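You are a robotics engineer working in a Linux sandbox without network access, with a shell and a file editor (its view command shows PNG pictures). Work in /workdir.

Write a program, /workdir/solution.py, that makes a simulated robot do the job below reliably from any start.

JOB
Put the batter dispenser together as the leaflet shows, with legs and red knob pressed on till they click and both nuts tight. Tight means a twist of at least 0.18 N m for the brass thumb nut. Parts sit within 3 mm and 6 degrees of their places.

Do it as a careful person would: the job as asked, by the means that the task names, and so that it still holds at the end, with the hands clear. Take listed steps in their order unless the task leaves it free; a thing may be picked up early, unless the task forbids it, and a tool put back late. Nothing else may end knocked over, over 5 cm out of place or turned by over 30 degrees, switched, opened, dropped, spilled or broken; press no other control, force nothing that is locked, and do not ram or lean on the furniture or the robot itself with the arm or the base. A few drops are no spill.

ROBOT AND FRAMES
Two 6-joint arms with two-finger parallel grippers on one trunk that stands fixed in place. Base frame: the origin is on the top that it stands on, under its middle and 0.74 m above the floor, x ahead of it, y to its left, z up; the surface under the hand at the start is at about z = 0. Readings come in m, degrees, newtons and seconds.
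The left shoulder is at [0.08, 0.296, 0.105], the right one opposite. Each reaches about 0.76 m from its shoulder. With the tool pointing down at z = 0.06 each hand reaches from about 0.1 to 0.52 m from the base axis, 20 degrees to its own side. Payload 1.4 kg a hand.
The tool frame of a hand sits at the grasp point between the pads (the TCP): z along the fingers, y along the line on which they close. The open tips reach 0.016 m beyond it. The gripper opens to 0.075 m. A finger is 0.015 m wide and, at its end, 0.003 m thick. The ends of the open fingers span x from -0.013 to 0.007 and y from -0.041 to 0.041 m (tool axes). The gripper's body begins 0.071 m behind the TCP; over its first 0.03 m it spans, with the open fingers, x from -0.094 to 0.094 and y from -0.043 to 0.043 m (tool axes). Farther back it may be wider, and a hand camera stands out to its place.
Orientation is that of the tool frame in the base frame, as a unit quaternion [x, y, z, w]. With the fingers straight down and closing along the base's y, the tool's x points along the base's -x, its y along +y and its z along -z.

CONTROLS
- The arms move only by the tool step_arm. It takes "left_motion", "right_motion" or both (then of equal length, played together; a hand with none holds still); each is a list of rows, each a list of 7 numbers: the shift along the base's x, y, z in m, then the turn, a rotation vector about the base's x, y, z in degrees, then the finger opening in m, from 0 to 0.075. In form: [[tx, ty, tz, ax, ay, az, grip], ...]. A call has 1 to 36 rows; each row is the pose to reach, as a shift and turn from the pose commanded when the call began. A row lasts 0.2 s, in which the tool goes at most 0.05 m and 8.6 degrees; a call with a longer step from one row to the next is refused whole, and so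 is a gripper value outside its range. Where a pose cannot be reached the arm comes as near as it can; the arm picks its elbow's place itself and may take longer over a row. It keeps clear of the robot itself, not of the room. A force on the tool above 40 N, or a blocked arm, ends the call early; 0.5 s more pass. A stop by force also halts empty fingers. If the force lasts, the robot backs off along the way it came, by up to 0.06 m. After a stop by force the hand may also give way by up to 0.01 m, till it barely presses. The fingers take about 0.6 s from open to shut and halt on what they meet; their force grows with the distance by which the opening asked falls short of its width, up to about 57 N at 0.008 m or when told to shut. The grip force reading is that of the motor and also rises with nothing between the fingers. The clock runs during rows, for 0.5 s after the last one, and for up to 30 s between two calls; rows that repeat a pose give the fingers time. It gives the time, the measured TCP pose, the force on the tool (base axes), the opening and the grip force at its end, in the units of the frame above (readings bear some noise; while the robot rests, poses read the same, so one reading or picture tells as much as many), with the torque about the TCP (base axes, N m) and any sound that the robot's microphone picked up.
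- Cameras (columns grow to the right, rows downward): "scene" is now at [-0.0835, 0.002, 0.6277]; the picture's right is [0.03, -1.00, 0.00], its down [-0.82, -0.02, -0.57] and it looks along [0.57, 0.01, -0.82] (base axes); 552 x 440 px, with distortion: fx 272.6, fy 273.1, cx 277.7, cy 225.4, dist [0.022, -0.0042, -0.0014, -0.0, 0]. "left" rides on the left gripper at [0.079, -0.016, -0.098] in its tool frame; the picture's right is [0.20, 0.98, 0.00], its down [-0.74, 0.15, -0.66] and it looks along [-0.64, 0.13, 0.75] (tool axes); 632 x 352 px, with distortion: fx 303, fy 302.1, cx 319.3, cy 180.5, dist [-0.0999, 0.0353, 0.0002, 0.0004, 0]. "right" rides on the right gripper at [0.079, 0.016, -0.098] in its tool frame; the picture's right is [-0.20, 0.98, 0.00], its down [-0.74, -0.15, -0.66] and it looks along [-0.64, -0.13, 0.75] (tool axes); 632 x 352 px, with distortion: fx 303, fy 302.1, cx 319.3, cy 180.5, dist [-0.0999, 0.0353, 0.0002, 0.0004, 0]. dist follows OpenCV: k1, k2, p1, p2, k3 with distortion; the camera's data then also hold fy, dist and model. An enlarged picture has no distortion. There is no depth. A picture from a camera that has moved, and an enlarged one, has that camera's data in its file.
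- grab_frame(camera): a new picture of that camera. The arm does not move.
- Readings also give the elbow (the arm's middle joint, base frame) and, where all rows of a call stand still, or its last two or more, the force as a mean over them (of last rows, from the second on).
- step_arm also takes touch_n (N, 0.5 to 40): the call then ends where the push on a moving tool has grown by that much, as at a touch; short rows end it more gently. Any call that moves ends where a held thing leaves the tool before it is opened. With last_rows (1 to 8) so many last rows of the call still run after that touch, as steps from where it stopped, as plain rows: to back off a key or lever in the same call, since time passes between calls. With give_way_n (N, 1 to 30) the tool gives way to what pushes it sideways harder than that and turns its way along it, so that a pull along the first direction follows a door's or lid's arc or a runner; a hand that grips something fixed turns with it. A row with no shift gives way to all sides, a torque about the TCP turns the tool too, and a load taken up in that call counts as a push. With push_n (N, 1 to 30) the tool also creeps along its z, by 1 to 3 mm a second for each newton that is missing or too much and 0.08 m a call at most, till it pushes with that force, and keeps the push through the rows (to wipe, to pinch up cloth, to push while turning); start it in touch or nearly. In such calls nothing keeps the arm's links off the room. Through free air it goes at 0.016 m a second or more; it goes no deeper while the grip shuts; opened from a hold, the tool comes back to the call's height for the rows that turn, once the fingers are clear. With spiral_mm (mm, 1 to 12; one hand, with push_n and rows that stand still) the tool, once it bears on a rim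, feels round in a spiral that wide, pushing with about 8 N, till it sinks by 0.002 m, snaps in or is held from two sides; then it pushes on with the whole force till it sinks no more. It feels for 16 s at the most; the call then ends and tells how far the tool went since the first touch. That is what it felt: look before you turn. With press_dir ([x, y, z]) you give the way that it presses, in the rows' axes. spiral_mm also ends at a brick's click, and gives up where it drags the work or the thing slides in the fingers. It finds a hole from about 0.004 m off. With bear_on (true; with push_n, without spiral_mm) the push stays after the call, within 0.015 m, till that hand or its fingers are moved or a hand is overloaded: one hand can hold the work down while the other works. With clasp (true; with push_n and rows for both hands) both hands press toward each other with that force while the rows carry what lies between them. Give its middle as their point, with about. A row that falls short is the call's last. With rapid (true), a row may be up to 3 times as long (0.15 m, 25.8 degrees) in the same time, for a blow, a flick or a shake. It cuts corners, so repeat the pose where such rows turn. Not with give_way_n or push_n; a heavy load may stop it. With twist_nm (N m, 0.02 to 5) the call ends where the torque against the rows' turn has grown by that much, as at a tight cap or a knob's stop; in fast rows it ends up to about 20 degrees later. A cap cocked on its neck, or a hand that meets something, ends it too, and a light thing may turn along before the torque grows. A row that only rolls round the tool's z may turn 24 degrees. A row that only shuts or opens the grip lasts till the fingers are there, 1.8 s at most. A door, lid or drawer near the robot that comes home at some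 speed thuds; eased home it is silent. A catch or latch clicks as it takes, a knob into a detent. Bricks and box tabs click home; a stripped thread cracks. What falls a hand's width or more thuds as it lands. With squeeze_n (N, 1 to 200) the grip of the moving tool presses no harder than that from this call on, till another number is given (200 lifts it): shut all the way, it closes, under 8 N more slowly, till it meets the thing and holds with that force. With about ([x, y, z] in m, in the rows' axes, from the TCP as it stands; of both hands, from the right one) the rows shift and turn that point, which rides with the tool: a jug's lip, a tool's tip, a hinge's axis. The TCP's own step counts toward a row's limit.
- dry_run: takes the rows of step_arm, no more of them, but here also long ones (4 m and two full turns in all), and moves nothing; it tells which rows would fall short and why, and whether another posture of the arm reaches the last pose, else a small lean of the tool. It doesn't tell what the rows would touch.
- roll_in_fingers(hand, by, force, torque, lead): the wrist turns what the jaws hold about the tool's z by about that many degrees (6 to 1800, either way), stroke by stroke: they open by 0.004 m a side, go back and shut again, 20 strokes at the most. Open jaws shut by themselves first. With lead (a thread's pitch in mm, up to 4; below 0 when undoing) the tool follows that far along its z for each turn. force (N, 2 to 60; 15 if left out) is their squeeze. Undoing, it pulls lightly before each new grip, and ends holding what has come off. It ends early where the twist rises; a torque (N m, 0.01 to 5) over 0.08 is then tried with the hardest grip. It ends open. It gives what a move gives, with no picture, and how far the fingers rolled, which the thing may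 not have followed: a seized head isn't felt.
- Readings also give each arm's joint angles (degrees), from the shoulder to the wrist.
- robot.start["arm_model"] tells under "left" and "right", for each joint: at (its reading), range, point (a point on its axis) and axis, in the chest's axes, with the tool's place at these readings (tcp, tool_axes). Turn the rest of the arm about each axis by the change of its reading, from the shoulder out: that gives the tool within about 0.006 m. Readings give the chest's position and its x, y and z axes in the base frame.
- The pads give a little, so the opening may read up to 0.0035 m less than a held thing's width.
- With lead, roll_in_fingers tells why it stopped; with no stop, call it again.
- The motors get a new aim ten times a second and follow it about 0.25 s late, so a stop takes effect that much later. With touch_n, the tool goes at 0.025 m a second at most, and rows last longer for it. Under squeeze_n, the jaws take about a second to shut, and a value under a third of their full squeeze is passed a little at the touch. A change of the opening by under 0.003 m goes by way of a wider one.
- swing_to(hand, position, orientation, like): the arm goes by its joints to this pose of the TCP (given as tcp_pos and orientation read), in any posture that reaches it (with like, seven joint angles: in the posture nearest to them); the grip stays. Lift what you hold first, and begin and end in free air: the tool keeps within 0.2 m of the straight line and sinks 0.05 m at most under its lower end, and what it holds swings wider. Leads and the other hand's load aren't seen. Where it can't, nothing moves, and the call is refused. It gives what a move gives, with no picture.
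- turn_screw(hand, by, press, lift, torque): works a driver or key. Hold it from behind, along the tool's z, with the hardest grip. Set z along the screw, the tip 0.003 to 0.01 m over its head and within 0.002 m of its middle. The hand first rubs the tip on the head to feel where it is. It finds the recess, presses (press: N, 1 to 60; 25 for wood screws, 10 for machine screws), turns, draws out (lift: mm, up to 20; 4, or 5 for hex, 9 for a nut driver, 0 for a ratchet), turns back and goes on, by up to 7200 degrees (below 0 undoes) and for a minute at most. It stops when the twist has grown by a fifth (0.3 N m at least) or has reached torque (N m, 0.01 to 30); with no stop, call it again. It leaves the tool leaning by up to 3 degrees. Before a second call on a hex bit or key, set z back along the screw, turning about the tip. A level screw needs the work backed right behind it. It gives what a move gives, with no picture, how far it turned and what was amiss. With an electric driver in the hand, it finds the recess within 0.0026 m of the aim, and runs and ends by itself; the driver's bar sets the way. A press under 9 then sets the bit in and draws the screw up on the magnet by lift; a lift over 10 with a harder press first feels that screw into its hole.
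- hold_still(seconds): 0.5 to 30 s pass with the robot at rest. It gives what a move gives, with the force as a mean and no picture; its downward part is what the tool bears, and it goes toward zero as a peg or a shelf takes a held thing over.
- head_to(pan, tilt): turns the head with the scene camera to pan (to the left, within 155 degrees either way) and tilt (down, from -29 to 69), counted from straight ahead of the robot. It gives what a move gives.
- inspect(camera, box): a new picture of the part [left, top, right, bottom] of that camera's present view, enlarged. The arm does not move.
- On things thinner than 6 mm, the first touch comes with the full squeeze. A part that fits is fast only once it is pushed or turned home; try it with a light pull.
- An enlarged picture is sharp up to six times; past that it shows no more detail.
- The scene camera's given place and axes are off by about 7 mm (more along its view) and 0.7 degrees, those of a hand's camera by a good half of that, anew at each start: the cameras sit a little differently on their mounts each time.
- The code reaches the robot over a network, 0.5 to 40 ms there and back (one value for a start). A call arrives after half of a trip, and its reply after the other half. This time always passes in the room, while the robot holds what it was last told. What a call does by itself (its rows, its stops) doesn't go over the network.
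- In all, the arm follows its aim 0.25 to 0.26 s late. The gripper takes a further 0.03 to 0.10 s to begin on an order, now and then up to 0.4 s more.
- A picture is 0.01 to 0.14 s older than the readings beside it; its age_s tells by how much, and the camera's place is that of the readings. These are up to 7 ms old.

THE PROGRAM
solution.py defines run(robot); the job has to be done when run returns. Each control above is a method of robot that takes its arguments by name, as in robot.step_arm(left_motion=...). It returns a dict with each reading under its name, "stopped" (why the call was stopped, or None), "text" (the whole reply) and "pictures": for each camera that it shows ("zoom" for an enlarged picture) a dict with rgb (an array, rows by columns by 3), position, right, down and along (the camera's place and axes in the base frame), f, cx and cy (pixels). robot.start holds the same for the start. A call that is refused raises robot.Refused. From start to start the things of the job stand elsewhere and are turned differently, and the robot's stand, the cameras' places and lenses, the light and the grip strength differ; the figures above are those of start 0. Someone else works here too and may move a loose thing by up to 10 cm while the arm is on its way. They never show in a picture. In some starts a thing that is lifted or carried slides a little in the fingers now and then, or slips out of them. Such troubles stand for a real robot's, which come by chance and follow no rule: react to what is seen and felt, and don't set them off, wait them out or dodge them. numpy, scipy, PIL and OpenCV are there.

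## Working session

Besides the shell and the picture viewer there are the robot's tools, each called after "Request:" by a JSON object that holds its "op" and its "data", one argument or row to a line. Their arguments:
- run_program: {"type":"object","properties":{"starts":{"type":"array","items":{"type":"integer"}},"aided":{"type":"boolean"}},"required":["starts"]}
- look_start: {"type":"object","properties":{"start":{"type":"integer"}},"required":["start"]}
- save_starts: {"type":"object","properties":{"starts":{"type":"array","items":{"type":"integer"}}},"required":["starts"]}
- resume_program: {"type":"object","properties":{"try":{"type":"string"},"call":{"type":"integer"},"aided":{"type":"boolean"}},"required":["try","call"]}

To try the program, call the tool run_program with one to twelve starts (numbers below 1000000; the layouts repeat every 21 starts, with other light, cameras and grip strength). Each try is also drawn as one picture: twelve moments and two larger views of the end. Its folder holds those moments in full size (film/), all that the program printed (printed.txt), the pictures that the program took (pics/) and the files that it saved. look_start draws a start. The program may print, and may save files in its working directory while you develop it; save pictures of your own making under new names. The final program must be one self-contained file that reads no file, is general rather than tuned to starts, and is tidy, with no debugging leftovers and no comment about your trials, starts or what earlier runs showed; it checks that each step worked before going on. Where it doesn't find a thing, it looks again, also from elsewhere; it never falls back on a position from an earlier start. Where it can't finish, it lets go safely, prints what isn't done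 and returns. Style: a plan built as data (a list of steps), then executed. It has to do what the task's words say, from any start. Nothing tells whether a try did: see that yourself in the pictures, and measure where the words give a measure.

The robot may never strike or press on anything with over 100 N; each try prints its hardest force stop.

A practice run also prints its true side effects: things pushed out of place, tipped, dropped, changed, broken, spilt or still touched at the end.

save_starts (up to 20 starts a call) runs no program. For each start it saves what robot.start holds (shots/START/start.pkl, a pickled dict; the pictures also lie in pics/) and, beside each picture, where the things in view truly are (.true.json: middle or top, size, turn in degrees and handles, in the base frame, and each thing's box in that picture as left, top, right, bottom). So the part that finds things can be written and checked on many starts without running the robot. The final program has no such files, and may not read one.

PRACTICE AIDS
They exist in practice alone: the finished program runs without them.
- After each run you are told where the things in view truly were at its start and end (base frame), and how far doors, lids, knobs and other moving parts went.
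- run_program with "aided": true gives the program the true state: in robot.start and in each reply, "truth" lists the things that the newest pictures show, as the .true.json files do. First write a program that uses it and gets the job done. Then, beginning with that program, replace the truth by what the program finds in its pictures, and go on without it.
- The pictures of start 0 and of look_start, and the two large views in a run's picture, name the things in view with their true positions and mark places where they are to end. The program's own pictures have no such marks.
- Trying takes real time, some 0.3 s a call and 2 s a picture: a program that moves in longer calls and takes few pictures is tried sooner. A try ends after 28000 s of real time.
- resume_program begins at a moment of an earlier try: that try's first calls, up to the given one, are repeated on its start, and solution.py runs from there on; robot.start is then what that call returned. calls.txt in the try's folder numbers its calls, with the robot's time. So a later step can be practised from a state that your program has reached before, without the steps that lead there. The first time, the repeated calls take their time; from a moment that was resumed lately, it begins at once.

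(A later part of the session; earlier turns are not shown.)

```bash
cd /workdir && cat src/30_vision.py src/40_robot.py
```

```text
# ---------------------------------------------------------------- fitting shapes to pictures

FAINT_EDGE = 0.012
Sight = namedtuple("Sight", "T score info")


def camera_pose(picture):
    u, _, vt = np.linalg.svd(np.array([picture["right"], picture["down"], picture["along"]]).T)
    return pose(picture["position"], u @ vt)


class View:
    """A picture without distortion, taken from camera pose T."""

    def __init__(self, picture, T):
        self.rgb, self.T, self.f = picture["rgb"], T, picture["f"]
        self.centre = np.array([picture["cx"], picture["cy"]])
        self.size = np.array(self.rgb.shape[1::-1])
        light = np.log(cv2.GaussianBlur(self.rgb.astype(np.float32), (0, 0), 0.9) + 25)
        r, g, b = cv2.split(cv2.GaussianBlur(light, (0, 0), 0.8))
        planes = np.dstack([light @ np.float32([0.3, 0.5, 0.2]), 1.5 * (r - b), 1.5 * (r + b - 2 * g)])
        self.gx, self.gy = cv2.Sobel(planes, -1, 1, 0, scale=1 / 8), cv2.Sobel(planes, -1, 0, 1, scale=1 / 8)
        self.field = None

    def pixel(self, P):
        """Pixel of points given in the camera's frame."""
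        return P[..., :2] / P[..., 2:] * self.f + self.centre

    def outline(self, solids, T, blockers=(), gap=5):
        """Edge points, in their own frame, that solids at pose T show in this view."""
        eye = apply(inv(T), self.T[:3, 3])
        step = max(gap * min(norm(eye - s.centre) for s in solids) / self.f, 0.4 * MM)
        e = joined([s.edges(eye, step) for s in solids if s.weight])
        P = apply(inv(self.T) @ T, e.point)
        uv = self.pixel(P)
        seen = (e.weight > 0) & (P[:, 2] > 0.02) & (uv > 3).all(1) & (uv < self.size - 4).all(1)
        lifted = e.point + 0.2 * MM * e.outward
        for s in solids:
            seen[seen] = ~s.hides(lifted[seen], eye)
        lifted = apply(T, lifted)
        for s in blockers:
            seen[seen] = ~s.hides(lifted[seen], self.T[:3, 3])
        return Edges(*(a[seen] for a in e))

    def project(self, e, T):
        """Pixels of edge points, their outward normals, and how a twist of T moves them along those."""
        C = inv(self.T) @ T
        P = apply(C, e.point)
        uv = self.pixel(P)
        t = unit(self.pixel(apply(C, e.point + 1e-4 * e.along)) - uv)
        n = np.c_[t[:, 1], -t[:, 0]]
        n[((self.pixel(apply(C, e.point + 1e-4 * e.outward)) - uv) * n).sum(1) < 0] *= -1
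        g = np.c_[n, -(n * P[:, :2]).sum(1) / P[:, 2]] * self.f / P[:, 2:] @ C[:3, :3]
        return uv, n, np.c_[g, np.cross(e.point, g)]

    def match(self, uv, n, dark, reach):
        """Offset along each normal to the likeliest edge, and how clear and sharp that edge is (0 to 1)."""
        k = np.arange(-reach - 3, reach + 3.01, 0.5)
        at = (uv[:, None] + k[:, None] * n[:, None]).astype(np.float32)
        gx, gy = (cv2.remap(g, at[..., 0], at[..., 1], cv2.INTER_LINEAR) for g in (self.gx, self.gy))
        across, along = gx * n[:, None, :1] + gy * n[:, None, 1:], gy * n[:, None, :1] - gx * n[:, None, 1:]
        a, b = (across ** 2).sum(2), (along ** 2).sum(2)
        clear = np.clip((a - 3 * b) / (a + b + FAINT_EDGE ** 2), 0, 1)
        clear[dark[:, None] * across[..., 0] < 0] *= 0.1
        m = np.sqrt(a)
        beside = np.minimum(np.roll(m, 5, 1), np.roll(m, -5, 1))
        clear *= np.clip(1.8 * (1 - beside / (m + 1e-9)), 0, 1)
        peak = (m >= np.roll(m, 1, 1)) & (m > np.roll(m, -1, 1)) & (abs(k) <= reach + 0.5)
        merit = peak * clear * m ** 0.35 * np.exp(-0.5 * (k / reach) ** 2)
        i, j = np.arange(len(uv)), merit.argmax(1)
        left, middle, right = m[i, j - 1], m[i, j], m[i, j + 1]
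        fine = np.clip(0.25 * (left - right) / (left - 2 * middle + right - 1e-9), -0.25, 0.25)
        return k[j] + fine, clear[i, j] * (merit.max(1) > 0)

    def slide(self, e, T, reach, count):
        """The best places for an outline that slides over the picture, as (merit, pose)."""
        if self.field is None:
            xx, yy, xy = (self.gx ** 2).sum(2), (self.gy ** 2).sum(2), (self.gx * self.gy).sum(2)
            total = xx + yy + (1.5 * FAINT_EDGE) ** 2
            field = np.dstack([(xx - yy) / total, 2 * xy / total, self.gx[..., 0] / total ** 0.5,
                               self.gy[..., 0] / total ** 0.5])
            self.field = cv2.GaussianBlur(field, (0, 0), 1.5)[::2, ::2]
        uv, n, _ = self.project(e, T)
        c = apply(inv(self.T) @ T, e.point.mean(0))
        r = int(reach * self.f / c[2] / 2) + 1
        field = cv2.copyMakeBorder(self.field, r, r + 1, r, r + 1, cv2.BORDER_CONSTANT)
        wanted = np.c_[n[:, 0] ** 2 - n[:, 1] ** 2, 2 * n[:, 0] * n[:, 1], n * e.dark[:, None]]
        weight = e.weight / ((n @ n.T) ** 8 @ e.weight + 0.05 * e.weight.sum()) ** 0.7
        wanted *= (weight / (1 + 0.5 * e.dark) / weight.sum())[:, None]
        merit = np.zeros((2 * r + 1, 2 * r + 1), np.float32)
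        for (u, v), w in zip(np.round(uv / 2).astype(int), wanted.astype(np.float32)):
            merit += field[v:v + 2 * r + 1, u:u + 2 * r + 1] @ w
        peaks = np.argwhere(merit >= cv2.dilate(merit, np.ones((7, 7), np.uint8)))
        for v, u in sorted(peaks, key=lambda p: -merit[p[0], p[1]])[:count]:
            to = c + np.array([u - r, v - r, 0]) * 2 * c[2] / self.f
            yield merit[v, u], self.T @ pose(R=align(c, to)) @ inv(self.T) @ T

    def refine(self, solids, T, guess, cover, blockers=(), reaches=(6, 4, 3, 2, 2), gap=5):
        """Pulls the pose T onto the picture's edges, held by the prior (guess, cover).
        All edges may lie a little too far out or in; that bias is fitted along with the pose."""
        prior = np.linalg.inv(cover)
        for reach in reaches:
            e = self.outline(solids, T, blockers, gap)
            if len(e.point) < 12:
                return Sight(guess, 0.0, np.zeros((6, 6)))
            uv, n, J = self.project(e, T)
            d, clear = self.match(uv, n, e.dark, reach)
            slop = max(1.0, 0.2 * MM * self.f / norm(apply(T, e.point.mean(0)) - self.T[:3, 3]))
            left, off = d, untwist(inv(guess) @ T)
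            for scale in (reach, reach / 2, reach / 4, reach / 4):
                w = clear * e.weight / (1 + (left / scale) ** 2) ** 2 / (4 * max(scale, 0.7) ** 2)
                share = w / (w.sum() + (0.4 * slop) ** -2)
                weighted = (J - share @ J) * w[:, None]
                info = weighted.T @ J
                x = np.linalg.solve(info + prior, weighted.T @ d - prior @ off)
                left = d - J @ x - share @ (d - J @ x)
            T = T @ twist(x)
        return Sight(T, np.average(clear * np.exp(-0.5 * ((d - J @ x) / slop) ** 2), weights=e.weight), info)

    def shrunk(self, factor):
        rgb = cv2.resize(self.rgb, None, fx=1 / factor, fy=1 / factor, interpolation=cv2.INTER_AREA)
        cx, cy = (self.centre + 0.5) / factor - 0.5
        return View({"rgb": rgb, "f": self.f / factor, "cx": cx, "cy": cy}, self.T)

    def places(self, solids, guesses, reach, blockers, count):
        """The likeliest poses up to `reach` beside the guessed ones, each with its guess."""
        found = []
        for T in guesses:
            e = self.outline(solids, T, blockers, gap=3)
            if len(e.point) >= 12:
                found += [(merit, start, T) for merit, start in self.slide(e, T, reach, count)]
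        return [place[1:] for place in sorted(found, key=lambda p: -p[0])[:count]]

    def locate(self, solids, guesses, cover, reach, blockers=(), tries=3):
        """Finds solids up to `reach` beside one of the guessed poses: first in a coarse picture,
        then in this one, where the best fit is shaken out of any false hold along its long edges."""
        def best(view, starts, *settings):
            fits = [(view.refine(solids, T, guess, cover, blockers, *settings), guess) for T, guess in starts]
            return sorted(fits, key=lambda f: -merit_of(*f, cover))

        uv = self.project(self.outline(solids, guesses[0], blockers), guesses[0])[0]
        if len(uv) < 12:
            return Sight(guesses[0], 0.0, np.zeros((6, 6)))
        coarse = self.shrunk(np.clip(round(norm(uv - uv.mean(0), axis=1).max() / 70), 1, 3))
        rough = best(coarse, coarse.places(solids, guesses, reach, blockers, tries), (5, 3, 2), 3)
        sight, guess = best(self, [(s.T, T) for s, T in rough[:2]] + [(guesses[0], guesses[0])])[0]
        shaken = best(self, [(T, guess) for T, _ in self.places(solids, [sight.T], min(reach, 0.007), blockers, 3)])
        return max([sight] + [s for s, _ in shaken], key=lambda s: merit_of(s, guess, cover))

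    def floor(self, T, height=0.0):
        """Pose T stood upright and slid along the line of sight to the given height."""
        eye, ray = self.T[:3, 3], T[:3, 3] - self.T[:3, 3]
        return pose(eye + ray * (height - eye[2]) / ray[2], rz(heading(T[:3, 0])))


def merit_of(sight, guess, cover):
    """A sight's score, less a share of its squared distance from the guess in standard deviations."""
    off = untwist(inv(guess) @ sight.T)
    return sight.score - 0.008 * off @ np.linalg.solve(cover, off)


def turned(T, angles):
    return [T @ pose(R=rz(a)) for a in angles]


def carried(cover, T):
    """A covariance given in frame T, as seen from the frame that T is given in."""
    return adjoint(T) @ cover @ adjoint(T).T


def blurred(info, cover):
    """Information that is left once noise of the given covariance is added."""
    return info @ np.linalg.inv(np.eye(6) + cover @ info)


def fuse(guess, cover, sights):
    """The pose that agrees best with a prior and with several sights."""
    terms = [Sight(guess, 1.0, np.linalg.inv(cover))] + list(sights)
    T = guess
    for _ in range(4):
        pull = sum(s.info @ untwist(inv(s.T) @ T) for s in terms)
        T = T @ twist(-np.linalg.solve(sum(s.info for s in terms), pull))
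    return T


# ---------------------------------------------------------------- the robot

OPEN = 0.075
ROW_SHIFT, ROW_TURN, ROWS_PER_CALL = 0.04, 8.0, 36


class Camera:
    """Takes enlarged pictures round a point."""

    def __init__(self, rig, name):
        self.rig, self.name = rig, name
        self.lens = rig.state["pictures"][name]
        self.size = np.array(self.lens["rgb"].shape[1::-1])

    def spot(self, point):
        """Pixel of a point in the full picture, and its depth."""
        c = apply(inv(self.pose()), point)
        depth = max(c[2], 0.01)
        ray = c[:2] / depth
        squared = min(ray @ ray, 1.5)
        k1, k2 = self.lens.get("dist", (0, 0))[:2]
        centre = np.array([self.lens["cx"], self.lens["cy"]])
        return centre + ray * (1 + k1 * squared + k2 * squared ** 2) * self.lens["f"], depth

    def look(self, point, width):
        """A view that is at least `width` wide and high at the point."""
        uv, depth = self.spot(point)
        half = self.size / 2 * np.clip(width * self.lens["f"] / depth / self.size.min(), 1 / 6, 1)
        uv = np.clip(uv, half, self.size - half)
        frame = [int(round(v)) for v in np.r_[uv - half, uv + half]]
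        picture = self.rig.call("inspect", camera=self.name, box=frame)["pictures"]["zoom"]
        self.note(camera_pose(picture))
        return View(picture, self.pose())


class Head(Camera):
    """The scene camera; `error` leads from its given pose to its true one."""

    def __init__(self, rig):
        super().__init__(rig, "scene")
        self.given, self.error, self.pan = camera_pose(self.lens), pose(), None

    def pose(self):
        return self.given @ self.error

    def note(self, given):
        self.given = given

    def turn(self, pan):
        """Turns the head and returns its whole view."""
        if pan != self.pan:
            self.rig.call("head_to", pan=float(pan), tilt=56.0)
            self.pan = pan
        return super().look(apply(self.given, UP), 9)

    def look(self, point, width):
        uv, depth = self.spot(point)
        if min(*uv, *(self.size - uv)) < min(0.4 * width * self.lens["f"] / depth, 60):
            self.turn(35 * np.sign(point[1]) * (abs(point[1]) > 0.25))
        return super().look(point, width)


class Arm(Camera):
    """An arm with its hand camera. Its true pose is that of the read joint angles plus constant
    offsets, shifted as a whole; `error` holds these nine numbers, `local` what they miss just here."""

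    def __init__(self, rig, name, side):
        super().__init__(rig, name)
        self.side, self.error, self.local = side, np.zeros(9), pose()
        self.read = self.aim = self.reading()
        self.given_mount = self.mount = inv(self.read) @ camera_pose(self.lens)
        self.opening, self.held, self.grip = OPEN, None, None
        self.records = []

    def value(self, name):
        return self.rig.state[f"{self.name}_{name}"]

    def reading(self):
        return pose(self.value("tcp_pos"), Rotation.from_quat(self.value("orientation")).as_matrix())

    def note(self, given):
        self.read = given @ inv(self.given_mount)

    def q(self):
        return joints(self.side, self.read)

    def frames(self, q, error=None):
        error = self.error if error is None else error
        shift = self.local @ pose(error[6:])
        return [shift @ T for T in chain(self.side, q + error[:6])]

    def tool(self):
        return self.frames(self.q())[3]

    def aimed(self):
        return self.frames(joints(self.side, self.aim))[3]

    def pose(self):
        return self.tool() @ self.mount

    def solve(self, T):
        """Joint readings that bring the tool truly to pose T."""
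        return joints(self.side, inv(self.local @ pose(self.error[6:])) @ T) - self.error[:6]

    def balls(self, q, opening):
        """Balls that fill the arm's links, and balls that fill the hand."""
        *links, tool = self.frames(q)
        finger = FINGER_BALLS + [0, opening / 2, 0, 0]
        hand = np.vstack([finger, finger * [1, -1, 1, 1], HAND_BALLS, CAMERA_BALLS * [1, self.side, 1, 1]])
        placed = [np.c_[apply(T, b[:, :3]), b[:, 3]] for T, b in zip(links + [tool], LINK_BALLS + (hand,))]
        return np.vstack(placed[:3]), placed[3]

    def blockers(self, camera):
        """What of this arm may hide things from a camera."""
        links, hand = self.balls(self.q(), self.opening)
        body = hand[2 * len(FINGER_BALLS):]
        rough = [Balls(links[:len(LINK_BALLS[0])])] if camera is self else [Balls(links), Balls(body)]
        return rough + moved(fingers(self.value("gripper_width")) + [PALM], self.tool())

    def learn(self, sight, T):
        """Refits the error to all sights so far; this one is of something known to stand at T."""
        self.records.append((self.q(), inv(self.pose()) @ sight.T, T, sight.info))
        spread = np.r_[2, 2, 2, 4, 4, 4, 0.015, 0.015, 0.015]

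        def misfit(error):
            return np.array([untwist(inv(T) @ self.frames(q, error)[3] @ self.mount @ seen)
                             for q, seen, T, _ in self.records])

        weights = np.array([blurred(info, doubt(0.5, 0.15)) for *_, info in self.records])
        for _ in range(3):
            off = misfit(self.error)
            J = np.dstack([(misfit(self.error + d) - off) * 1e3 for d in np.diag(spread * 1e-3)])
            w = weights / (1 + np.einsum("ni,nij,nj->n", off, weights, off) / 30)[:, None, None] ** 0.5
            normal = np.einsum("nia,nij,njb->ab", J, w, J) + np.eye(9)
            pull = np.einsum("nia,nij,nj->a", J, w, off) + self.error / spread
            self.error = self.error - np.linalg.solve(normal, pull) * spread

    def send(self, poses, openings=None, **options):
        """Plays poses, given as the arm reads them, as rows; returns why it stopped, or None."""
        openings = [self.opening] * len(poses) if openings is None else openings
        for first in range(0, len(poses), ROWS_PER_CALL):
            part = list(zip(poses, openings))[first:first + ROWS_PER_CALL]
            rows = [[*map(float, between(self.aim, T)), float(opening)] for T, opening in part]
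            reply = self.rig.call("step_arm", **{self.name + "_motion": rows}, **options)
            self.read, (self.aim, self.opening) = self.reading(), part[-1]
            short = [key for key in reply if key.startswith(self.name + " hand")]
            if reply["stopped"] or short:
                self.aim = self.read
                return reply["stopped"] or short[0]
        return None

    def follow(self, qs, speed=1.0, **options):
        """Goes through joint readings that lie close together, easing in and out."""
        qs = np.array([joints(self.side, self.aim), *qs])
        if np.isnan(qs).any():
            raise Setback(f"the {self.name} arm can't reach there")
        poses = [chain(self.side, q)[3] for q in qs]
        steps = np.array([between(A, B) for A, B in zip(poses, poses[1:])])
        lengths = np.max([norm(steps[:, :3], axis=1) / ROW_SHIFT, norm(steps[:, 3:], axis=1) / ROW_TURN,
                          abs(np.diff(qs, axis=0)).max(1) / 12], axis=0)
        way = np.r_[0, np.cumsum(lengths + 1e-9)]
        count = int(way[-1] / speed) + 3
        pace = np.minimum(np.minimum(np.arange(1, count + 1), np.arange(count, 0, -1)) / 2.5, 1)
        marks = np.cumsum(pace) / pace.sum() * way[-1]
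        rows = np.array([np.interp(marks, way, column) for column in qs.T]).T
        return self.send([chain(self.side, q)[3] for q in rows], **options)

    def glide(self, T, speed=0.4, **options):
        """Moves the tool along a straight line to its true pose T."""
        return self.follow([self.solve(P) for P in line(self.aimed(), T, 0.01, 3)], speed, **options)

    def shift(self, T, speed=0.25, **options):
        """Like glide, but keeps the offset by which the soft arm now stands beside its aim."""
        return self.glide(shifted(self.aimed(), between(self.tool(), T)), speed, **options)

    def settle(self, T, within=0.5 * MM):
        """Corrects the aim until the tool has come to rest at T."""
        for _ in range(5):
            off = between(self.tool(), T)
            if norm(off[:3]) < within and norm(off[3:]) < 0.5:
                break
            self.send([shifted(self.aim, 0.9 * off)] * 3)

    def jaws(self, opening, **options):
        self.send([self.aim] * 2, [opening] * 2, **options)

    def rest(self, seconds=0.5):
        self.rig.call("hold_still", seconds=seconds)
        self.read = self.reading()


class Rig:
    """The robot and its latest readings."""

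    def __init__(self, robot):
        self.robot, self.state, self.heard = robot, dict(robot.start), ""
        self.head = Head(self)
        self.arms = [Arm(self, "left", 1), Arm(self, "right", -1)]

    def call(self, control, **arguments):
        reply = getattr(self.robot, control)(**arguments)
        self.state.update(reply)
        self.heard += str(reply.get("heard", ""))
        return reply

    def other(self, arm):
        return self.arms[arm is self.arms[0]]
```

```bash
cd /workdir && cat src/50_table.py src/60_grasps.py src/70_survey.py
```

```text
# ---------------------------------------------------------------- the table and the ways over it

JOINT_WEIGHT = np.array([1, 1, 0.8, 0.5, 0.4, 0.25])
PARKED = np.array([15, -48, 108, 15, 0, 0])


class Thing:
    def __init__(self, kind, T):
        self.kind, self.T, self.fitted = kind, T, False

    def solids(self):
        return moved(SHAPES[self.kind], self.T)


@lru_cache(None)
def skin(kind):
    """Points about a centimetre apart on the surface of a part."""
    points = np.vstack([s.edges(np.array([1, 0, 0.5]), 0.01)[0] for s in SHAPES[kind]])
    return points[np.unique(np.round(points / 0.01), axis=0, return_index=True)[1]]


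def gaps(balls, solids, far=0.06):
    """Distance, up to `far`, from each ball to the nearest of the solids."""
    flat = balls.reshape(-1, 4)
    gap = np.full(len(flat), far)
    for s in solids:
        near = ((flat[:, :3] - s.centre) ** 2).sum(1) < (s.radius + flat[:, 3] + gap.clip(0)) ** 2
        if near.any():
            gap[near] = np.minimum(gap[near], s.distance(flat[near, :3]) - flat[near, 3])
    return gap.reshape(balls.shape[:-1])


def above_table(balls):
    return balls[..., 2] - balls[..., 3]


class Table:
    """What is known to be on the table, and moves that keep clear of it."""

    def __init__(self, rig):
        self.rig, self.things = rig, []
        self.random = np.random.default_rng(0)

    def all(self, kind, fitted=None):
        return [t for t in self.things if t.kind == kind and fitted in (None, t.fitted)]

    def solids(self, without=()):
        for arm in self.rig.arms:
            if arm.held:
                arm.held.T = arm.tool() @ arm.grip
        return [s for t in self.things if t not in without for s in t.solids()]

    def blockers(self, camera, without=()):
        return self.solids(without) + FEET + [s for arm in self.rig.arms for s in arm.blockers(camera)]

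    def clearance(self, arm, qs, opening, without=(), close=(), other=None):
        """Room that an arm and its load have at each of the joint readings, and the room between
        its fingers and the table or the `close` solids, which they are meant to come near."""
        links, hand = map(np.array, zip(*(arm.balls(q, opening) for q in qs)))
        count = 2 * len(FINGER_BALLS) if close else 0
        if arm.held and arm.held not in without:
            load = np.array([apply(arm.frames(q)[3] @ arm.grip, skin(arm.held.kind)) for q in qs])
            hand = np.concatenate([hand, np.dstack([load, np.full(load.shape[:2], 2 * MM)])], axis=1)
        partner = self.rig.other(arm)
        things = self.solids([*without, arm.held, partner.held if other is not None else None]) + [MAST, WALL]
        things += [Balls(b) for b in partner.balls(partner.q() if other is None else other, partner.opening)]
        upper = links[:, None, :len(LINK_BALLS[0])]
        own = norm(hand[:, :, None, :3] - upper[..., :3], axis=3) - hand[:, :, None, 3] - upper[..., 3]
        body = np.concatenate([links[:, 2:], hand[:, count:]], axis=1)
        room = np.min([gaps(hand[:, :count + 1], things).min(1), gaps(body, things + list(close)).min(1),
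                       above_table(body).min(1), 2 * gaps(hand, FEET).min(1), 3 * own.min((1, 2))], axis=0)
        tips = hand[:, :count + 1]
        return room, np.minimum(gaps(tips, close), above_table(tips)).min(1)

    def escape(self, arm, q):
        """Joint readings along the best short way from q into the open, on which nothing comes closer."""
        T, shares = arm.frames(q)[3], np.linspace(0, 1, 17)
        ways = [[arm.solve(P @ pose(-0.16 * k * UP * back)) for k in shares for P in [raised(T, 0.16 * k * up)]]
                for up, back in ((1, 0), (0.7, 0.5), (0, 1))]
        ways += [q + np.outer(45 * shares, [0, *way, 0, 0]) for way in ((-1, 0, 0), (-1, 0.5, 0), (0, -1, 0))]
        best = (-1, [q])
        for qs in map(np.array, ways):
            qs = qs[np.minimum.accumulate([*map(slack, qs)]) >= min(3, slack(q) - 1)]
            room = self.clearance(arm, qs, arm.opening)[0]
            value = np.where(np.minimum.accumulate(room) > min(room[0] - 2 * MM, 0.02), room.clip(None, 0.052), -1)
            value -= 0.0003 * np.arange(len(qs))
            if value.max() > best[0]:
                best = (value.max(), qs[:value.argmax() + 1])
        return best[1]

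    def route(self, arm, goal):
        """Joint readings along a clear way to the goal, which keeps its distance between its ends."""
        first, last = self.escape(arm, arm.q()), self.escape(arm, goal)[::-1]
        ends = np.array([first[-1], last[0]])
        tips = np.array([chain(arm.side, q)[3][:3, 3] for q in ends])
        given = self.clearance(arm, ends, arm.opening)[0] - 3 * MM
        least = min(3, slack(ends[0]) - 1, slack(ends[1]) - 1)

        def free(qs, margin):
            away = norm(np.array([chain(arm.side, q)[3][:3, 3] for q in qs])[:, None] - tips, axis=2)
            need = np.minimum(margin, (given + 4 * margin * away).min(1))
            return (self.clearance(arm, qs, arm.opening)[0] >= need) & (np.array([*map(slack, qs)]) >= least)

        def leg(a, b):
            return np.linspace(a, b, int(norm((b - a) * JOINT_WEIGHT) / 2.5) + 3)[1:]

        lifts = [end + k * np.array([0, *way, 0, 0]) for end in ends for k in (10, 25)
                 for way in ((-1, 0, 0), (0, -1, 0), (-1, 0.5, 0), (-1, 1, -1))]
        for margin, count in ((0.045, 20), (0.03, 40), (0.015, 60)):
            mix = self.random.uniform(-0.3, 1.3, (count, 1)).clip(0, 1)
            scatter = self.random.normal([0, -18, -5, -10, 0, 0], [12, 15, 15, 18, 15, 15], (count, 6))
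            nodes = np.vstack([lifts, ends[0] + mix * (ends[1] - ends[0]) + scatter])
            nodes = np.vstack([ends, nodes[free(nodes, margin)]])
            cost, checked = norm((nodes[:, None] - nodes) * JOINT_WEIGHT, axis=2) + 5, set()
            for _ in range(4 * count):
                before, way = dijkstra(cost, indices=0, return_predecessors=True)[1], [1]
                while way[0] > 0:
                    way.insert(0, before[way[0]])
                if way[0] < 0:
                    break
                for i, j in zip(way, way[1:]):
                    if (i, j) not in checked and not free(leg(nodes[i], nodes[j]), margin).all():
                        cost[i, j] = cost[j, i] = np.inf
                        break
                    checked.add((i, j))
                else:
                    return np.vstack([first, *(leg(nodes[i], nodes[j]) for i, j in zip(way, way[1:])), last])
        raise Setback(f"no clear way for the {arm.name} arm")

    def go(self, arm, goal):
        if slack(goal) < 0:
            raise Setback(f"out of the {arm.name} arm's reach")
        if abs(goal - arm.q()).max() > 2.5:
            stopped = arm.follow(self.route(arm, goal), 0.7 if arm.held else 1.0)
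            arm.local, arm.aim = pose(), arm.read
            if stopped:
                raise Setback(f"the {arm.name} arm was stopped on its way: {stopped}")

    def reach(self, arm, T):
        """Takes the tool to a pose elsewhere, where the arm's present local correction doesn't apply."""
        self.go(arm, arm.solve(arm.local @ T))

    def park(self, arm):
        self.go(arm, parked(arm))


def parked(arm):
    return PARKED * [arm.side, 1, 1, 1, 1, 1.0]


# ---------------------------------------------------------------- choosing grasps

Handling = namedtuple("Handling", "grasps turns width opening lift")
Site = namedtuple("Site", "T lift")
Hold = namedtuple("Hold", "merit arm grasp turns")
ROUND = range(0, 360, 10)
TILTS = (-24, -12, 0, 12, 20, 28, 34, 40, 45, 49, 54, 60, 68)
BACK_OFF = pose([0, 0, -0.045])


def side_grasps(height, pad, offsets=(0,)):
    """Tool poses, in a part's frame, that take it from both sides."""
    return [tool_pose(np.array([x, 0, height]) * MM, 0, tilt, np.array(pad) * MM) for x in offsets for tilt in TILTS]


def wall_grasps(radius, height, pad, angles):
    """Tool poses that pinch a round wall."""
    return [tool_pose(rz(a) @ [radius * MM, 0, height * MM], a + way, tilt, np.array(pad) * MM)
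            for a in angles for way in (90, -90) for tilt in TILTS]


HANDLING = {
    "cup": Handling(side_grasps(24, (0, 0, 6)), ROUND, 0.054, OPEN, 0.015),
    "leg": Handling(side_grasps(62, (-3, 0, 2)), ROUND, 0.012, 0.024, 0.03),
    "ring": Handling(wall_grasps(57.5, 9.3, (2, 0, 10.5), (28, 45, 62, 118, 133, 148, 163, 178, 232, 247, 262,
                                                          277, 292, 307)), (0,), 0.009, 0.026, 0.02),
    "funnel": Handling(wall_grasps(50.6, 108, (0, 0, 5), (20, 35, 50, 62, 118, 130, 145, 160, 180, 200, 215, 230,
                                                         242, 298, 310, 325, 340)), (0,), 0.002, 0.022, 0.09),
    "plunger": Handling(side_grasps(127, (-1, 0, 4)), ROUND, 0.010, 0.024, 0.035),
    "bar": Handling(side_grasps(9, (2, 0, 10.5), (-25, 0, 25)), (0, 180), 0.020, 0.040, 0.015),
    "nut": Handling(side_grasps(10.3, (1.5, 0, 10)), ROUND, 0.026, 0.044, 0.015),
    "knob": Handling(side_grasps(13, (0, 0, 8)), ROUND, 0.030, 0.048, 0.015),
}


def tilt_of(grasp):
    return np.degrees(np.arctan2(-grasp[2, 0], -grasp[2, 2]))


def rate(table, arm, thing, site, grasps, turns):
    """Merit of each grasp of a thing at a site, for each turn about its axis; below 0 it can't be done."""
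    merit, cells, qs = np.full((len(grasps), len(turns)), -1.0), [], []
    for i, grasp in enumerate(grasps):
        for j, turn in enumerate(turns):
            at = site.T @ pose(R=rz(turn)) @ grasp
            if slack(arm.solve(at)) > 3:
                way = [arm.solve(P) for P in (at, at @ BACK_OFF, raised(at, site.lift))]
                if min(map(slack, way)) > 3:
                    cells.append((i, j))
                    qs += way
    if cells:
        close = [t for t in table.things if t is not thing and (t.fitted or t.kind in ("block", "rest"))]
        solids = [s for t in close for s in t.solids()] + moved(SHAPES[thing.kind], site.T)
        room, fine = table.clearance(arm, qs, HANDLING[thing.kind].opening, close + [thing], solids,
                                     parked(table.rig.other(arm)))
        room, fine, spare = (np.reshape(v, (-1, 3)).min(1) for v in (room, fine, [*map(slack, qs)]))
        worst = np.min([(room - 3 * MM) / (12 * MM), (fine - 0.3 * MM) / MM, (spare - 3) / 8], axis=0)
        tilt = np.array([tilt_of(grasps[i]) for i, _ in cells])
        bonus = spare.clip(0, 40) / 400 + 3 * room.clip(0, 0.04) + (70 - abs(tilt - 10)) / 200
        merit[tuple(np.transpose(cells))] = np.where(worst > 0, worst.clip(0, 1) * (0.7 + bonus), -1)
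    return merit


def best_hold(table, thing, sites, arms):
    """The arm and grasp that serve best at all the sites, with the turn to take at each."""
    grasps, turns = HANDLING[thing.kind][:2]
    best = Hold(0, None, None, None)
    for arm in arms:
        left, merits = np.arange(len(grasps)), []
        for site in sites:
            merits.append(np.full((len(grasps), len(turns)), -1.0))
            merits[-1][left] = rate(table, arm, thing, site, [grasps[i] for i in left], turns)
            left = left[merits[-1][left].max(1) > 0]
        each = np.max(merits, axis=2)
        total = 0.8 * each.min(0) + 0.2 * each.mean(0)
        i = total.argmax()
        if each[:, i].min() > 0 and total[i] > best.merit:
            best = Hold(total[i], arm, grasps[i], [turns[m[i].argmax()] for m in merits])
    return best


# ---------------------------------------------------------------- finding things

# Colours as bounds on brightness, red over green and green over blue (logarithms, less the table's).
COLOURS = {
    "red": ((-9, 0.4, -9), (9, 9, 9)),
    "brass": ((-9, -0.05, 0.3), (9, 0.35, 9)),
    "teal": ((-9, -9, -9), (9, -0.4, 9)),
    "grey": ((-0.65, -0.3, -0.5), (9, -0.075, -0.1)),
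    "dark": ((-9, -0.3, -9), (-0.6, 0.2, 0.25)),
}
# How a thing shows from above: a band of colour round a short line, at some height (millimetres).
Mark = namedtuple("Mark", "colour height line inner outer turns width count")
MARKS = {
    "base": Mark("grey", 10, 0, 0, 85, ROUND, 250, 1),
    "block": Mark("red", 27, 0, 0, 9, ROUND, 360, 1),
    "rest": Mark("teal", 25, 0, 0, 40, (0,), 260, 1),
    "ring": Mark("dark", 8, 0, 52, 63, ROUND, 200, 1),
    "cup": Mark("grey", 20, 0, 0, 28, (0,), 100, 1),
    "bar": Mark("dark", 7, 62, 0, 10, (-7, 0, 7), 190, 1),
    "nut": Mark("brass", 9, 0, 0, 12, (0,), 70, 2),
    "knob": Mark("red", 14, 0, 0, 14, (0,), 70, 1),
}
CELL = 2.5 * MM
GRID = np.stack(np.meshgrid(np.arange(-0.04, 0.72, CELL), np.arange(-0.8, 0.8, CELL), indexing="ij"), axis=2)
LEGS_IN_BLOCK = [pose([x * MM, 0, 10 * MM]) for x in BLOCK_HOLES[:3]]
PLUNGER_IN_BLOCK = pose([BLOCK_HOLES[3] * MM, 0, 4 * MM])
RIDES_ON = {"leg": "block", "plunger": "block", "funnel": "rest"}
ON_TABLE = doubt((15, 15, 5), (0.5, 0.5, 8))
SEEN = 0.36


def from_above(view, height):
    """The view's colours on the level grid at a height; NaN where the view doesn't reach."""
    c = apply(inv(view.T), np.dstack([GRID, np.full(GRID.shape[:2], height)]))
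    uv = np.where(c[..., 2:] > 0.02, view.pixel(c), -9).astype(np.float32)
    r, g, b = cv2.split(np.log(view.rgb.astype(np.float32) + 8))
    return cv2.remap(np.dstack([(r + g + b) / 3, r - g, g - b]), uv[..., 0], uv[..., 1], cv2.INTER_LINEAR,
                     borderValue=(np.nan,) * 3)


def likeness(view, mark):
    """How much each cell of the grid looks like the middle of a mark, and at which turn."""
    colours = from_above(view, mark.height * MM)
    middle = (abs(GRID[..., 0] - 0.3) < 0.25) & (abs(GRID[..., 1]) < 0.35) & ~np.isnan(colours[..., 0])
    colours -= np.median(colours[middle], axis=0)
    low, high = COLOURS[mark.colour]
    mask = ((colours > low) & (colours < high)).all(2).astype(np.float32)
    ticks = np.arange(-50, 51) * CELL / MM
    turns, maps = range(0, 180, 10) if mark.line else (0,), []
    for turn in turns:
        x, y = np.moveaxis(np.stack(np.meshgrid(ticks, ticks, indexing="ij"), axis=2) @ rz(turn)[:2, :2], 2, 0)
        d = np.hypot((abs(x) - mark.line).clip(0), y)
        out = np.maximum(d - mark.outer, mark.inner - d)
        band, flank = out <= 0, (out > 5 + mark.outer / 6) & (out < 18 + mark.outer / 6)
        maps.append(cv2.filter2D(mask, -1, band / band.sum() - flank / flank.sum()))
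    return np.max(maps, axis=0), np.array(turns)[np.argmax(maps, axis=0)]


def hidden(point, eye, blockers):
    return any(s.hides(np.array([point]), eye)[0] for s in blockers)


class Survey:
    """Keeps the table's list of things up to date."""

    def __init__(self, table):
        self.table, self.head = table, table.rig.head

    def update(self, wanted):
        """Looks over the table, from more sides while a loose thing of the wanted kinds is missing."""
        table = self.table
        for arm in table.rig.arms:
            table.park(arm)
        for pan in (0, 35, -35):
            self.sweep(self.head, self.head.turn(pan), MARKS)
            if all(table.all(kind, False) or table.all(kind) and kind == "base" for kind in wanted):
                return
        raise Setback("can't find the " + " or ".join(kind for kind in wanted if not table.all(kind, False)))

    def sweep(self, camera, view, kinds):
        """Forgets things that have left their places in this view, and looks for those that are missing."""
        table = self.table
        for kind in kinds:
            mark = MARKS[kind]
            if len(table.all(kind, True)) == mark.count:
                continue
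            like, turns = likeness(view, mark)
            for thing in table.all(kind, False):
                self.confirm(view, thing, like)
            blockers = table.blockers(camera)
            peaks = np.argwhere((like >= cv2.dilate(like, np.ones((13, 13), np.uint8))) & (like > 0.22))
            spots = [(np.r_[GRID[i, j], mark.height * MM], turns[i, j])
                     for i, j in sorted(peaks, key=lambda p: -like[p[0], p[1]])[:40]]
            for point, turn in [s for s in spots if not hidden(s[0], view.T[:3, 3], blockers)][:4 + mark.count]:
                fresh = all(norm(t.T[:2, 3] - point[:2]) > 0.02 for t in table.all(kind))
                if fresh and len(table.all(kind)) < mark.count:
                    self.examine(camera, kind, point, turn)

    def confirm(self, view, thing, like):
        """Forgets a loose thing whose mark is plainly missing from its place."""
        table = self.table
        riders = [t for t in table.things if not t.fitted and RIDES_ON.get(t.kind) == thing.kind]
        if thing.kind == "block" and not table.all("plunger", False):
            return
        point = (thing.T @ PLUNGER_IN_BLOCK if thing.kind == "block" else thing.T)[:3, 3] + 0.02 * UP
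        uv = view.pixel(apply(inv(view.T), point))
        blockers = table.blockers(self.head, [thing, *riders])
        sides = [point + MARKS[thing.kind].outer * MM * rz(a)[0] for a in (0, 90, 180, 270)]
        if (uv < 10).any() or (uv > view.size - 10).any() or any(hidden(p, view.T[:3, 3], blockers) for p in sides):
            return
        near = norm(GRID - point[:2], axis=2) < (0.06 if thing.kind == "rest" else 0.012)
        if near.any() and like[near].max() < 0.2:
            table.things = [t for t in table.things if t is not thing and t not in riders]

    def examine(self, camera, kind, point, turn):
        """Takes a close look at a spot and lists the thing if it is there."""
        table, mark = self.table, MARKS[kind]
        view = camera.look(point, mark.width * MM)
        solids, origin = SHAPES[kind], pose()
        if kind == "block":
            origin = pose([-BLOCK_HOLES[3] * MM, 0, 0])
            solids = moved(solids, origin) + moved(SHAPES["plunger"], origin @ PLUNGER_IN_BLOCK)
        elif kind == "rest" and not table.all("funnel"):
            solids = solids + SHAPES["funnel"][:1]
        guesses = turned(pose(point * [1, 1, 0], rz(turn)), mark.turns)
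        reach = 0.012 + mark.outer * MM * (1 if kind == "rest" else 0.15)
        sight = view.locate(solids, guesses, ON_TABLE, reach, table.blockers(camera), tries=5)
        if sight.score < SEEN:
            return
        thing = Thing(kind, view.floor(sight.T) @ origin)
        table.things.append(thing)
        if kind == "base":
            thing.fitted = True
            self.level_head(view, sight, thing.T)
        elif kind == "block":
            self.list_rods(view, thing)
            self.find_leaflet()
        elif kind == "rest" and not table.all("funnel"):
            self.list_funnel(camera, thing)

    def level_head(self, view, sight, T):
        """Corrects the scene camera's pose so that the base stands level on the table."""
        cover = carried(doubt((5, 5, 7), 0.5), inv(sight.T) @ view.T)
        free = doubt((100, 100, 0.3), (0.05, 0.05, 10))
        gain = cover @ np.linalg.inv(cover + free + np.linalg.inv(sight.info) * 4)
        step = sight.T @ twist(gain @ untwist(inv(sight.T) @ T)) @ inv(sight.T)
        self.head.error = inv(self.head.given) @ step @ view.T
        self.table.all("base")[0].T = pose((step @ sight.T)[:3, 3] * [1, 1, 0], T[:3, :3])

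    def list_rods(self, view, block):
        table = self.table
        if not table.all("plunger"):
            table.things.append(Thing("plunger", block.T @ PLUNGER_IN_BLOCK))
        legs = [Thing("leg", block.T @ T) for T in LEGS_IN_BLOCK]
        missing = 3 - len(table.all("leg"))
        if 0 < missing < 3:
            cover = doubt(2, (3, 3, 0.1))
            legs.sort(key=lambda leg: -view.locate(SHAPES["leg"], [leg.T], cover, 0.006, block.solids()).score)
        table.things += legs[:missing]

    def list_funnel(self, camera, rest):
        view = camera.look(rest.T[:3, 3] + 0.09 * UP, 0.3)
        cover = doubt(5, (1, 1, 8))
        sight = view.locate(SHAPES["funnel"], turned(rest.T, ROUND), cover, 0.006, self.table.blockers(camera), tries=6)
        if sight.score > SEEN:
            self.table.things.append(Thing("funnel", pose(rest.T[:3, 3], rz(heading(sight.T[:3, 0])))))

    def find_leaflet(self):
        """The leaflet stands somewhere behind the block, facing the robot."""
        table = self.table
        behind = table.all("block")[0].T[:3, 3] + [0.18, 0.07, 0]
        view = self.head.look(behind + 0.1 * UP, 0.8)
        guesses = [pose(behind + [0, y, 0], rz(-90 + turn)) for y in (-0.1, 0, 0.1) for turn in (-5, 0, 5)]
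        sight = view.locate(SHAPES["leaflet"], guesses, doubt((60, 60, 5), (0.5, 0.5, 5)), 0.07, tries=6)
        if sight.score > SEEN:
            table.things = [t for t in table.things if t.kind != "leaflet"] + [Thing("leaflet", view.floor(sight.T))]
```

```bash
cd /workdir && cat src/75_calibrate.py src/78_measure.py src/80_skills.py src/90_plan.py
```

```text
# ---------------------------------------------------------------- getting ready

def rise(arm, top=0.235):
    """Lifts the hand straight up from where it stands, leaning it outward as far as the wrist needs."""
    T, qs, tilt = arm.tool(), [], 0
    out = rz(heading(T[:3, 3] - shoulder(arm.side)))
    for z in np.arange(T[2, 3], top, 0.008):
        for tilt in np.arange(tilt, 60, 0.5):
            q = arm.solve(pose([T[0, 3], T[1, 3], z], out @ ry(-tilt) @ out.T @ T[:3, :3]))
            if slack(q) > min(4, slack(arm.q()) - 0.1):
                qs.append(q)
                break
    if qs:
        arm.follow(qs, 0.5)


def viewpoint(arm, point, azimuth, tilt, distance):
    """Tool pose from which the hand camera sees a point beyond the fingertips."""
    R = tool_pose(point, azimuth, tilt)[:3, :3]
    return pose(point - R @ (arm.mount[:3, 3] + distance * unit([-0.45, 0.1 * arm.side, 0.89])), R)


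def viewpoints(table, arm, point, swings, others=(None,)):
    """Joint readings from which the hand camera has a clear view of a point, wherever the other arm is."""
    out, found = heading(point - shoulder(arm.side)), []
    blockers = table.solids([table.rig.other(arm).held]) + FEET + table.rig.other(arm).blockers(arm)
    for swing in swings:
        for tilt in (8, 20, 32, 44):
            qs = [arm.solve(viewpoint(arm, point, out + swing, tilt, d)) for d in (0.23, 0.28, 0.34, 0.42)]
            for q in qs:
                if slack(q) > 8 and not hidden(point, (arm.frames(q)[3] @ arm.mount)[:3, 3], blockers) \
                        and all(table.clearance(arm, [q], OPEN, other=other)[0][0] > 0.05 for other in others):
                    found.append(q)
                    break
    return found


def unlike(found, count):
    """Some of the joint readings, as unlike each other as can be."""
    chosen = found[:1]
    while len(chosen) < min(count, len(found)):
        chosen.append(max(found, key=lambda q: norm(q - np.array(chosen), axis=1).min()))
    return chosen[:1] + sorted(chosen[1:], key=lambda q: q[4])


def find_fingers(arm):
    """Finds how the camera sits on the hand from where it sees the fingers."""
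    given, sights = inv(arm.given_mount), []
    cover = doubt(2.5, 0.25, arm.given_mount[:3, 3])
    for opening in (0.03, OPEN):
        arm.jaws(opening)
        view = arm.look(apply(arm.tool(), [0, 0, -0.006]), 0.06)
        view.T = pose()
        sights.append(view.locate(fingers(arm.value("gripper_width")), [given], cover, 0.009))
    found = min(s.score for s in sights) > 0.4
    if found:
        arm.mount = inv(fuse(given, cover, sights))
    return found


def calibrate(table, arm):
    """Learns an arm's error from views of the base."""
    base = table.all("base")[0]
    middle, mounted = apply(base.T, [0, 0.01, 0.01]), False
    for q in unlike(viewpoints(table, arm, middle + 0.02 * UP, (0, 20, -20, 40, -40)), 7):
        table.go(arm, q)
        mounted = mounted or find_fingers(arm)
        view = arm.look(middle, 0.3 if len(arm.records) < 2 else 0.22)
        wide = 1 / (1 + len(arm.records))
        cover = carried(doubt(3 + 20 * wide, 0.5 + 4 * wide), inv(base.T) @ view.T)
        rolls = (0, -4, 4) if wide > 0.4 else (0,)
        guesses = [view.T @ pose(R=rz(roll)) @ inv(view.T) @ base.T for roll in rolls]
        sight = view.locate(SHAPES["base"], guesses, cover, 0.01 + 0.06 * wide, table.blockers(arm, [base]), 5)
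        if sight.score > 0.45:
            arm.learn(sight, base.T)
    if not mounted or len(arm.records) < 3:
        raise Setback(f"the {arm.name} hand's camera doesn't find its fingers and the base")


# ---------------------------------------------------------------- measuring at close range

FAINT = 0.3
Look = namedtuple("Look", "camera view blur")


def post_watcher(table, arm, point, poses):
    """Sends the other arm to where its camera sees a point from the side while this one works there."""
    watcher, others = table.rig.other(arm), [arm.solve(T) for T in poses]
    across = np.cross(unit(point - arm.pose()[:3, 3]), UP)

    def worth(q):
        ray = point - (watcher.frames(q)[3] @ watcher.mount)[:3, 3]
        return abs(unit(ray) @ unit(across)) - norm(ray) - abs(unit(ray)[2] + 0.5)

    found = viewpoints(table, watcher, point, range(-60, 61, 15), others)
    if found:
        table.go(watcher, max(found, key=worth))
    return [watcher] * bool(found)


def anchored(table, cameras, anchors, point, width):
    """Views whose poses are corrected by where they show the anchors, with the doubt left in each."""
    solids, looks = [s for t in anchors for s in t.solids()], []
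    for camera in cameras:
        view, fixed = camera.look(point, width), camera is table.rig.head
        cover = doubt(2, 0.25, view.T[:3, 3]) if fixed else doubt(3, 0.7, view.T[:3, 3])
        sight = view.locate(solids, [pose()], cover, 0.015, table.blockers(camera, anchors))
        if sight.score > SEEN:
            view.T = inv(sight.T) @ view.T
            if not fixed:
                camera.local = inv(sight.T) @ camera.local
            blur = np.linalg.inv(np.linalg.inv(cover) + sight.info) + doubt(0.4 if fixed else 0.25, 0.15, point)
            looks.append(Look(camera, view, blur))
    if not looks:
        raise Setback(f"the {anchors[0].kind} is not where it was")
    return looks


def triangulate(table, thing, looks, cover, holder=None):
    """Finds a thing in several views. The holder's own view tells how it sits in the fingers, the
    others also where the hand is. Returns both corrections, and the best score among the views."""
    T, x, best = thing.T, np.zeros(12), 0
    stray = next((look.blur for look in looks if look.camera is holder), doubt(3, 0.7, T[:3, 3]))
    cover = block_diag(carried(stray, inv(T)) * bool(holder), cover)
    for camera, view, blur in looks:
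        H = np.c_[np.eye(6) * (camera is not holder), np.eye(6)]
        guess = T @ twist(H @ x)
        spread = H @ cover @ H.T + (doubt(0.25, 0.2) if camera is holder else carried(blur, inv(T)))
        sight = view.locate(SHAPES[thing.kind], [guess], 2 * spread + doubt(0.5, 0.3), 0.015,
                            table.blockers(camera, [thing]))
        if merit_of(sight, guess, 2 * spread + doubt(0.5, 0.3)) > FAINT:
            gain = cover @ H.T @ blurred(sight.info, spread)
            x, cover = x + gain @ untwist(inv(guess) @ sight.T), cover - gain @ H @ cover
            best = max(best, sight.score)
    return twist(x[:6]), twist(x[6:]), best


def measure(table, arm, looks):
    """Finds where the held part is against the anchors."""
    part = arm.held
    part.T = T = arm.tool() @ arm.grip
    play = carried(doubt((2.5, 0.8, 2.5), (1.5, 3.5, 1.5)), inv(arm.grip))
    stray, slid, score = triangulate(table, part, looks, play, arm)
    arm.local, arm.grip = T @ stray @ inv(T) @ arm.local, arm.grip @ slid
    part.T = arm.tool() @ arm.grip
    return score > 0


def check_place(table, thing, looks, cover):
    """Finds a thing that stands free against the anchors; tells whether it was seen."""
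    _, off, score = triangulate(table, thing, looks, cover)
    thing.T = thing.T @ off
    return score > 0


# ---------------------------------------------------------------- taking and leaving parts

ROUND_PARTS = ("cup", "leg", "plunger", "nut", "knob")
VIEW_WIDTH = {"cup": 0.09, "leg": 0.2, "ring": 0.16, "funnel": 0.2, "plunger": 0.2, "bar": 0.13, "nut": 0.05,
              "knob": 0.05}


def company(table, thing):
    """A loose thing with those that stand fast together with it."""
    if thing.kind in ("leg", "plunger"):
        group = table.all("block") + table.all("leg", False) + table.all("plunger", False)
        return [t for t in group if t.kind == "block" or lean(t.T) < 20 and abs(apply(inv(group[0].T), t.T[:3, 3])[1]) < 0.01]
    return [thing] + (table.all("rest") if thing.kind == "funnel" else [])


def spot_loose(table, arm, thing, point, mm):
    """Finds a loose thing with the hand's camera, some `mm` from where it is thought to be."""
    view, group = arm.look(point, VIEW_WIDTH[thing.kind] + 4 * mm * MM), company(table, thing)
    solids = [s.moved(inv(thing.T)) for t in group for s in t.solids()]
    turn = 0.1 if len(group) == 1 and thing.kind in ROUND_PARTS else mm / 2
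    cover = doubt((mm, mm, 0.6 * mm), (0.5, 0.5, turn))
    sight = view.locate(solids, [thing.T], cover, 3 * mm * MM, table.blockers(arm, group), 5)
    if sight.score > FAINT:
        off = between(thing.T, sight.T)
        level = shifted(thing.T, off * [1, 1, 0, 0, 0, 1])
        arm.local, move = level @ inv(sight.T) @ arm.local, level @ inv(thing.T)
        for t in group:
            t.T = move @ t.T
    return sight.score > FAINT


def holds(arm, kind):
    width = arm.value("gripper_width")
    return abs(width - HANDLING[kind].width) < 0.004 and width > 0.0012


def backed(T, distance):
    return T @ pose(-distance * UP)


def pick(table, thing, hold):
    arm, handling = hold.arm, HANDLING[thing.kind]
    grasp = pose(R=rz(hold.turns[0])) @ hold.grasp
    arm.opening, far = handling.opening, 0.045
    while far < 0.13:
        q = arm.solve(backed(thing.T @ grasp, far + 0.015))
        if slack(q) < 5 or table.clearance(arm, [q], arm.opening, [thing])[0][0] < 0.012:
            break
        far += 0.015
    table.reach(arm, backed(thing.T @ grasp, far))
    for mm, backs in ((7, (0.04,)), (4, (0.02, 0.008)), (2, (0.003, 0)), (1.5, ())):
        seen = spot_loose(table, arm, thing, (thing.T @ grasp)[:3, 3], mm)
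        if backs and not seen:
            raise Setback(f"the {thing.kind} is not where it was")
        for back in backs:
            arm.shift(backed(thing.T @ grasp, back))
    arm.settle(thing.T @ grasp, 1.2 * MM)
    arm.jaws(0.0)
    if not holds(arm, thing.kind):
        arm.jaws(handling.opening)
        arm.shift(arm.tool() @ BACK_OFF)
        raise Setback(f"missed the {thing.kind}")
    off = untwist(inv(arm.tool()) @ thing.T @ grasp)
    arm.held, arm.grip = thing, twist(off * [1, 0, 1, 0, 1, 0]) @ inv(grasp)
    arm.shift(raised(arm.tool(), handling.lift + 0.006))


def release(table, arm):
    thing = arm.held
    thing.T = arm.tool() @ arm.grip
    arm.jaws(HANDLING[thing.kind].opening)
    arm.held = None
    arm.shift(arm.tool() @ BACK_OFF)


def height(arm, goal):
    return (arm.tool() @ arm.grip)[2, 3] - goal[2, 3]


def line_up(table, arm, step, goal, look):
    """Brings the held part down until it is about to enter its place, measuring on the way."""
    for clear in ((0.02, 0.012, 0.008), (0.004, 0.002)):
        measure(table, arm, look())
        for gap in clear:
            if height(arm, goal) > step.entry + gap or gap < 0.01:
                arm.shift(raised(goal, step.entry + gap) @ inv(arm.grip))
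    for _ in range(3):
        off = between(arm.tool() @ arm.grip, goal)
        if norm(off[:2]) > 0.8 * MM:
            arm.shift(raised(goal, height(arm, goal)) @ inv(arm.grip))


def press(arm, step, goal):
    """Lowers the held part into its place, and presses harder while it has not come home."""
    start, way = arm.aimed(), height(arm, goal)
    arm.rig.heard = ""
    for beyond in (0.004, 0.01, 0.018, 0.028, 0.04):
        arm.glide(raised(start, -way - beyond), 0.1)
        left = height(arm, goal)
        if "snap" in arm.rig.heard or not step.clicks and left < 1.5 * MM:
            return True
        if beyond > 0.005 and (left > 0.005 or not step.clicks):
            return left < 3 * MM
    return False


def relax(arm):
    """Takes the push off the tool."""
    arm.glide(raised(arm.tool(), -MM))


# ---------------------------------------------------------------- the plan

Step = namedtuple("Step", "kind on places yaw entry drop anchors view clicks")
PLAN = [
    Step("cup", "base", [(0, 0, 10)], 0, 0.005, 0.025, ("base",), (0.17, 0), False),
    *[Step("leg", "base", [(*s, 12) for s in SOCKETS], 0, 0.012, 0.035, ("base", "cup"), (0.15, 0.01), True)] * 3,
    Step("ring", "base", [(0, 0, 129.4)], 0, 0.012, 0.035, ("base", "cup", "leg"), (0.24, -0.03), False),
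    Step("funnel", "ring", [(0, 0, -63.4)], 0, 0.015, 0.085, ("ring",), (0.22, 0.07), False),
    Step("plunger", "funnel", [(0, 0, 3)], 0, 0.02, 0.125, ("funnel",), (0.2, 0.09), False),
    Step("bar", "funnel", [(0, 0, 115)], 90, 0.023, 0.05, ("funnel",), (0.17, -0.01), False),
    *[Step("nut", "funnel", [(*s, 125) for s in STUDS], 0, 0.012, 0.035, ("funnel", "bar"), (0.1, -0.01), False)] * 2,
    Step("knob", "plunger", [(0, 0, 137.6)], 0, 0.01, 0.03, ("funnel", "bar", "nut"), (0.14, -0.01), True),
]


class Job:
    def __init__(self, robot):
        self.rig = Rig(robot)
        self.table = Table(self.rig)
        self.survey = Survey(self.table)

    def prepare(self):
        for arm in self.rig.arms:
            rise(arm)
        self.survey.update(["base", "cup"])
        for arm in self.rig.arms:
            calibrate(self.table, arm)
            self.table.park(arm)

    def goal(self, step):
        table = self.table
        under = table.all(step.on, True)[0].T
        goals = [pose(apply(under, np.array(p) * MM), rz(heading(under[:3, 0]) + step.yaw)) for p in step.places]
        goals = [g for g in goals if all(norm(g[:3, 3] - t.T[:3, 3]) > 0.03 for t in table.all(step.kind, True))]
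        start = table.all(step.kind, False)[0].T[:3, 3]
        return max(goals, key=lambda g: norm(g[:3, 3] - shoulder(np.sign(start[1]))))

    def fetch(self, step):
        table, goal = self.table, self.goal(step)
        options = [(best_hold(table, t, [Site(t.T, HANDLING[t.kind].lift), Site(goal, step.drop)], self.rig.arms), t)
                   for t in table.all(step.kind, False)]
        hold, thing = max(options, key=lambda o: o[0].merit)
        if not hold.arm:
            raise Setback(f"no way to carry the {step.kind}")
        table.park(self.rig.other(hold.arm))
        pick(table, thing, hold)
        goal = goal @ pose(R=rz(hold.turns[1] - hold.turns[0]))
        table.reach(hold.arm, raised(goal, step.drop) @ inv(hold.arm.grip))
        return hold.arm, goal

    def fit(self, step):
        table = self.table
        arm, goal = self.fetch(step)
        thing, anchors = arm.held, [t for kind in step.anchors for t in table.all(kind, True)]
        point, end = goal[:3, 3] + UP * (step.entry + step.view[1]), goal @ inv(arm.grip)
        cameras = post_watcher(table, arm, point + 0.006 * UP, [arm.tool(), end, end @ BACK_OFF]) + [arm, self.rig.head]

        def look():
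            return anchored(table, cameras, anchors, point, step.view[0])

        for _ in range(3):
            line_up(table, arm, step, goal, look)
            if press(arm, step, goal):
                break
            relax(arm)
            arm.shift(raised(arm.tool(), step.entry + 0.018 - height(arm, goal)))
        else:
            raise Setback(f"the {step.kind} doesn't go home")
        relax(arm)
        release(table, arm)
        thing.fitted, thing.T = True, goal
        check_place(table, thing, look(), doubt(1, 0.7) if step.clicks else doubt(1.5, 2))
```

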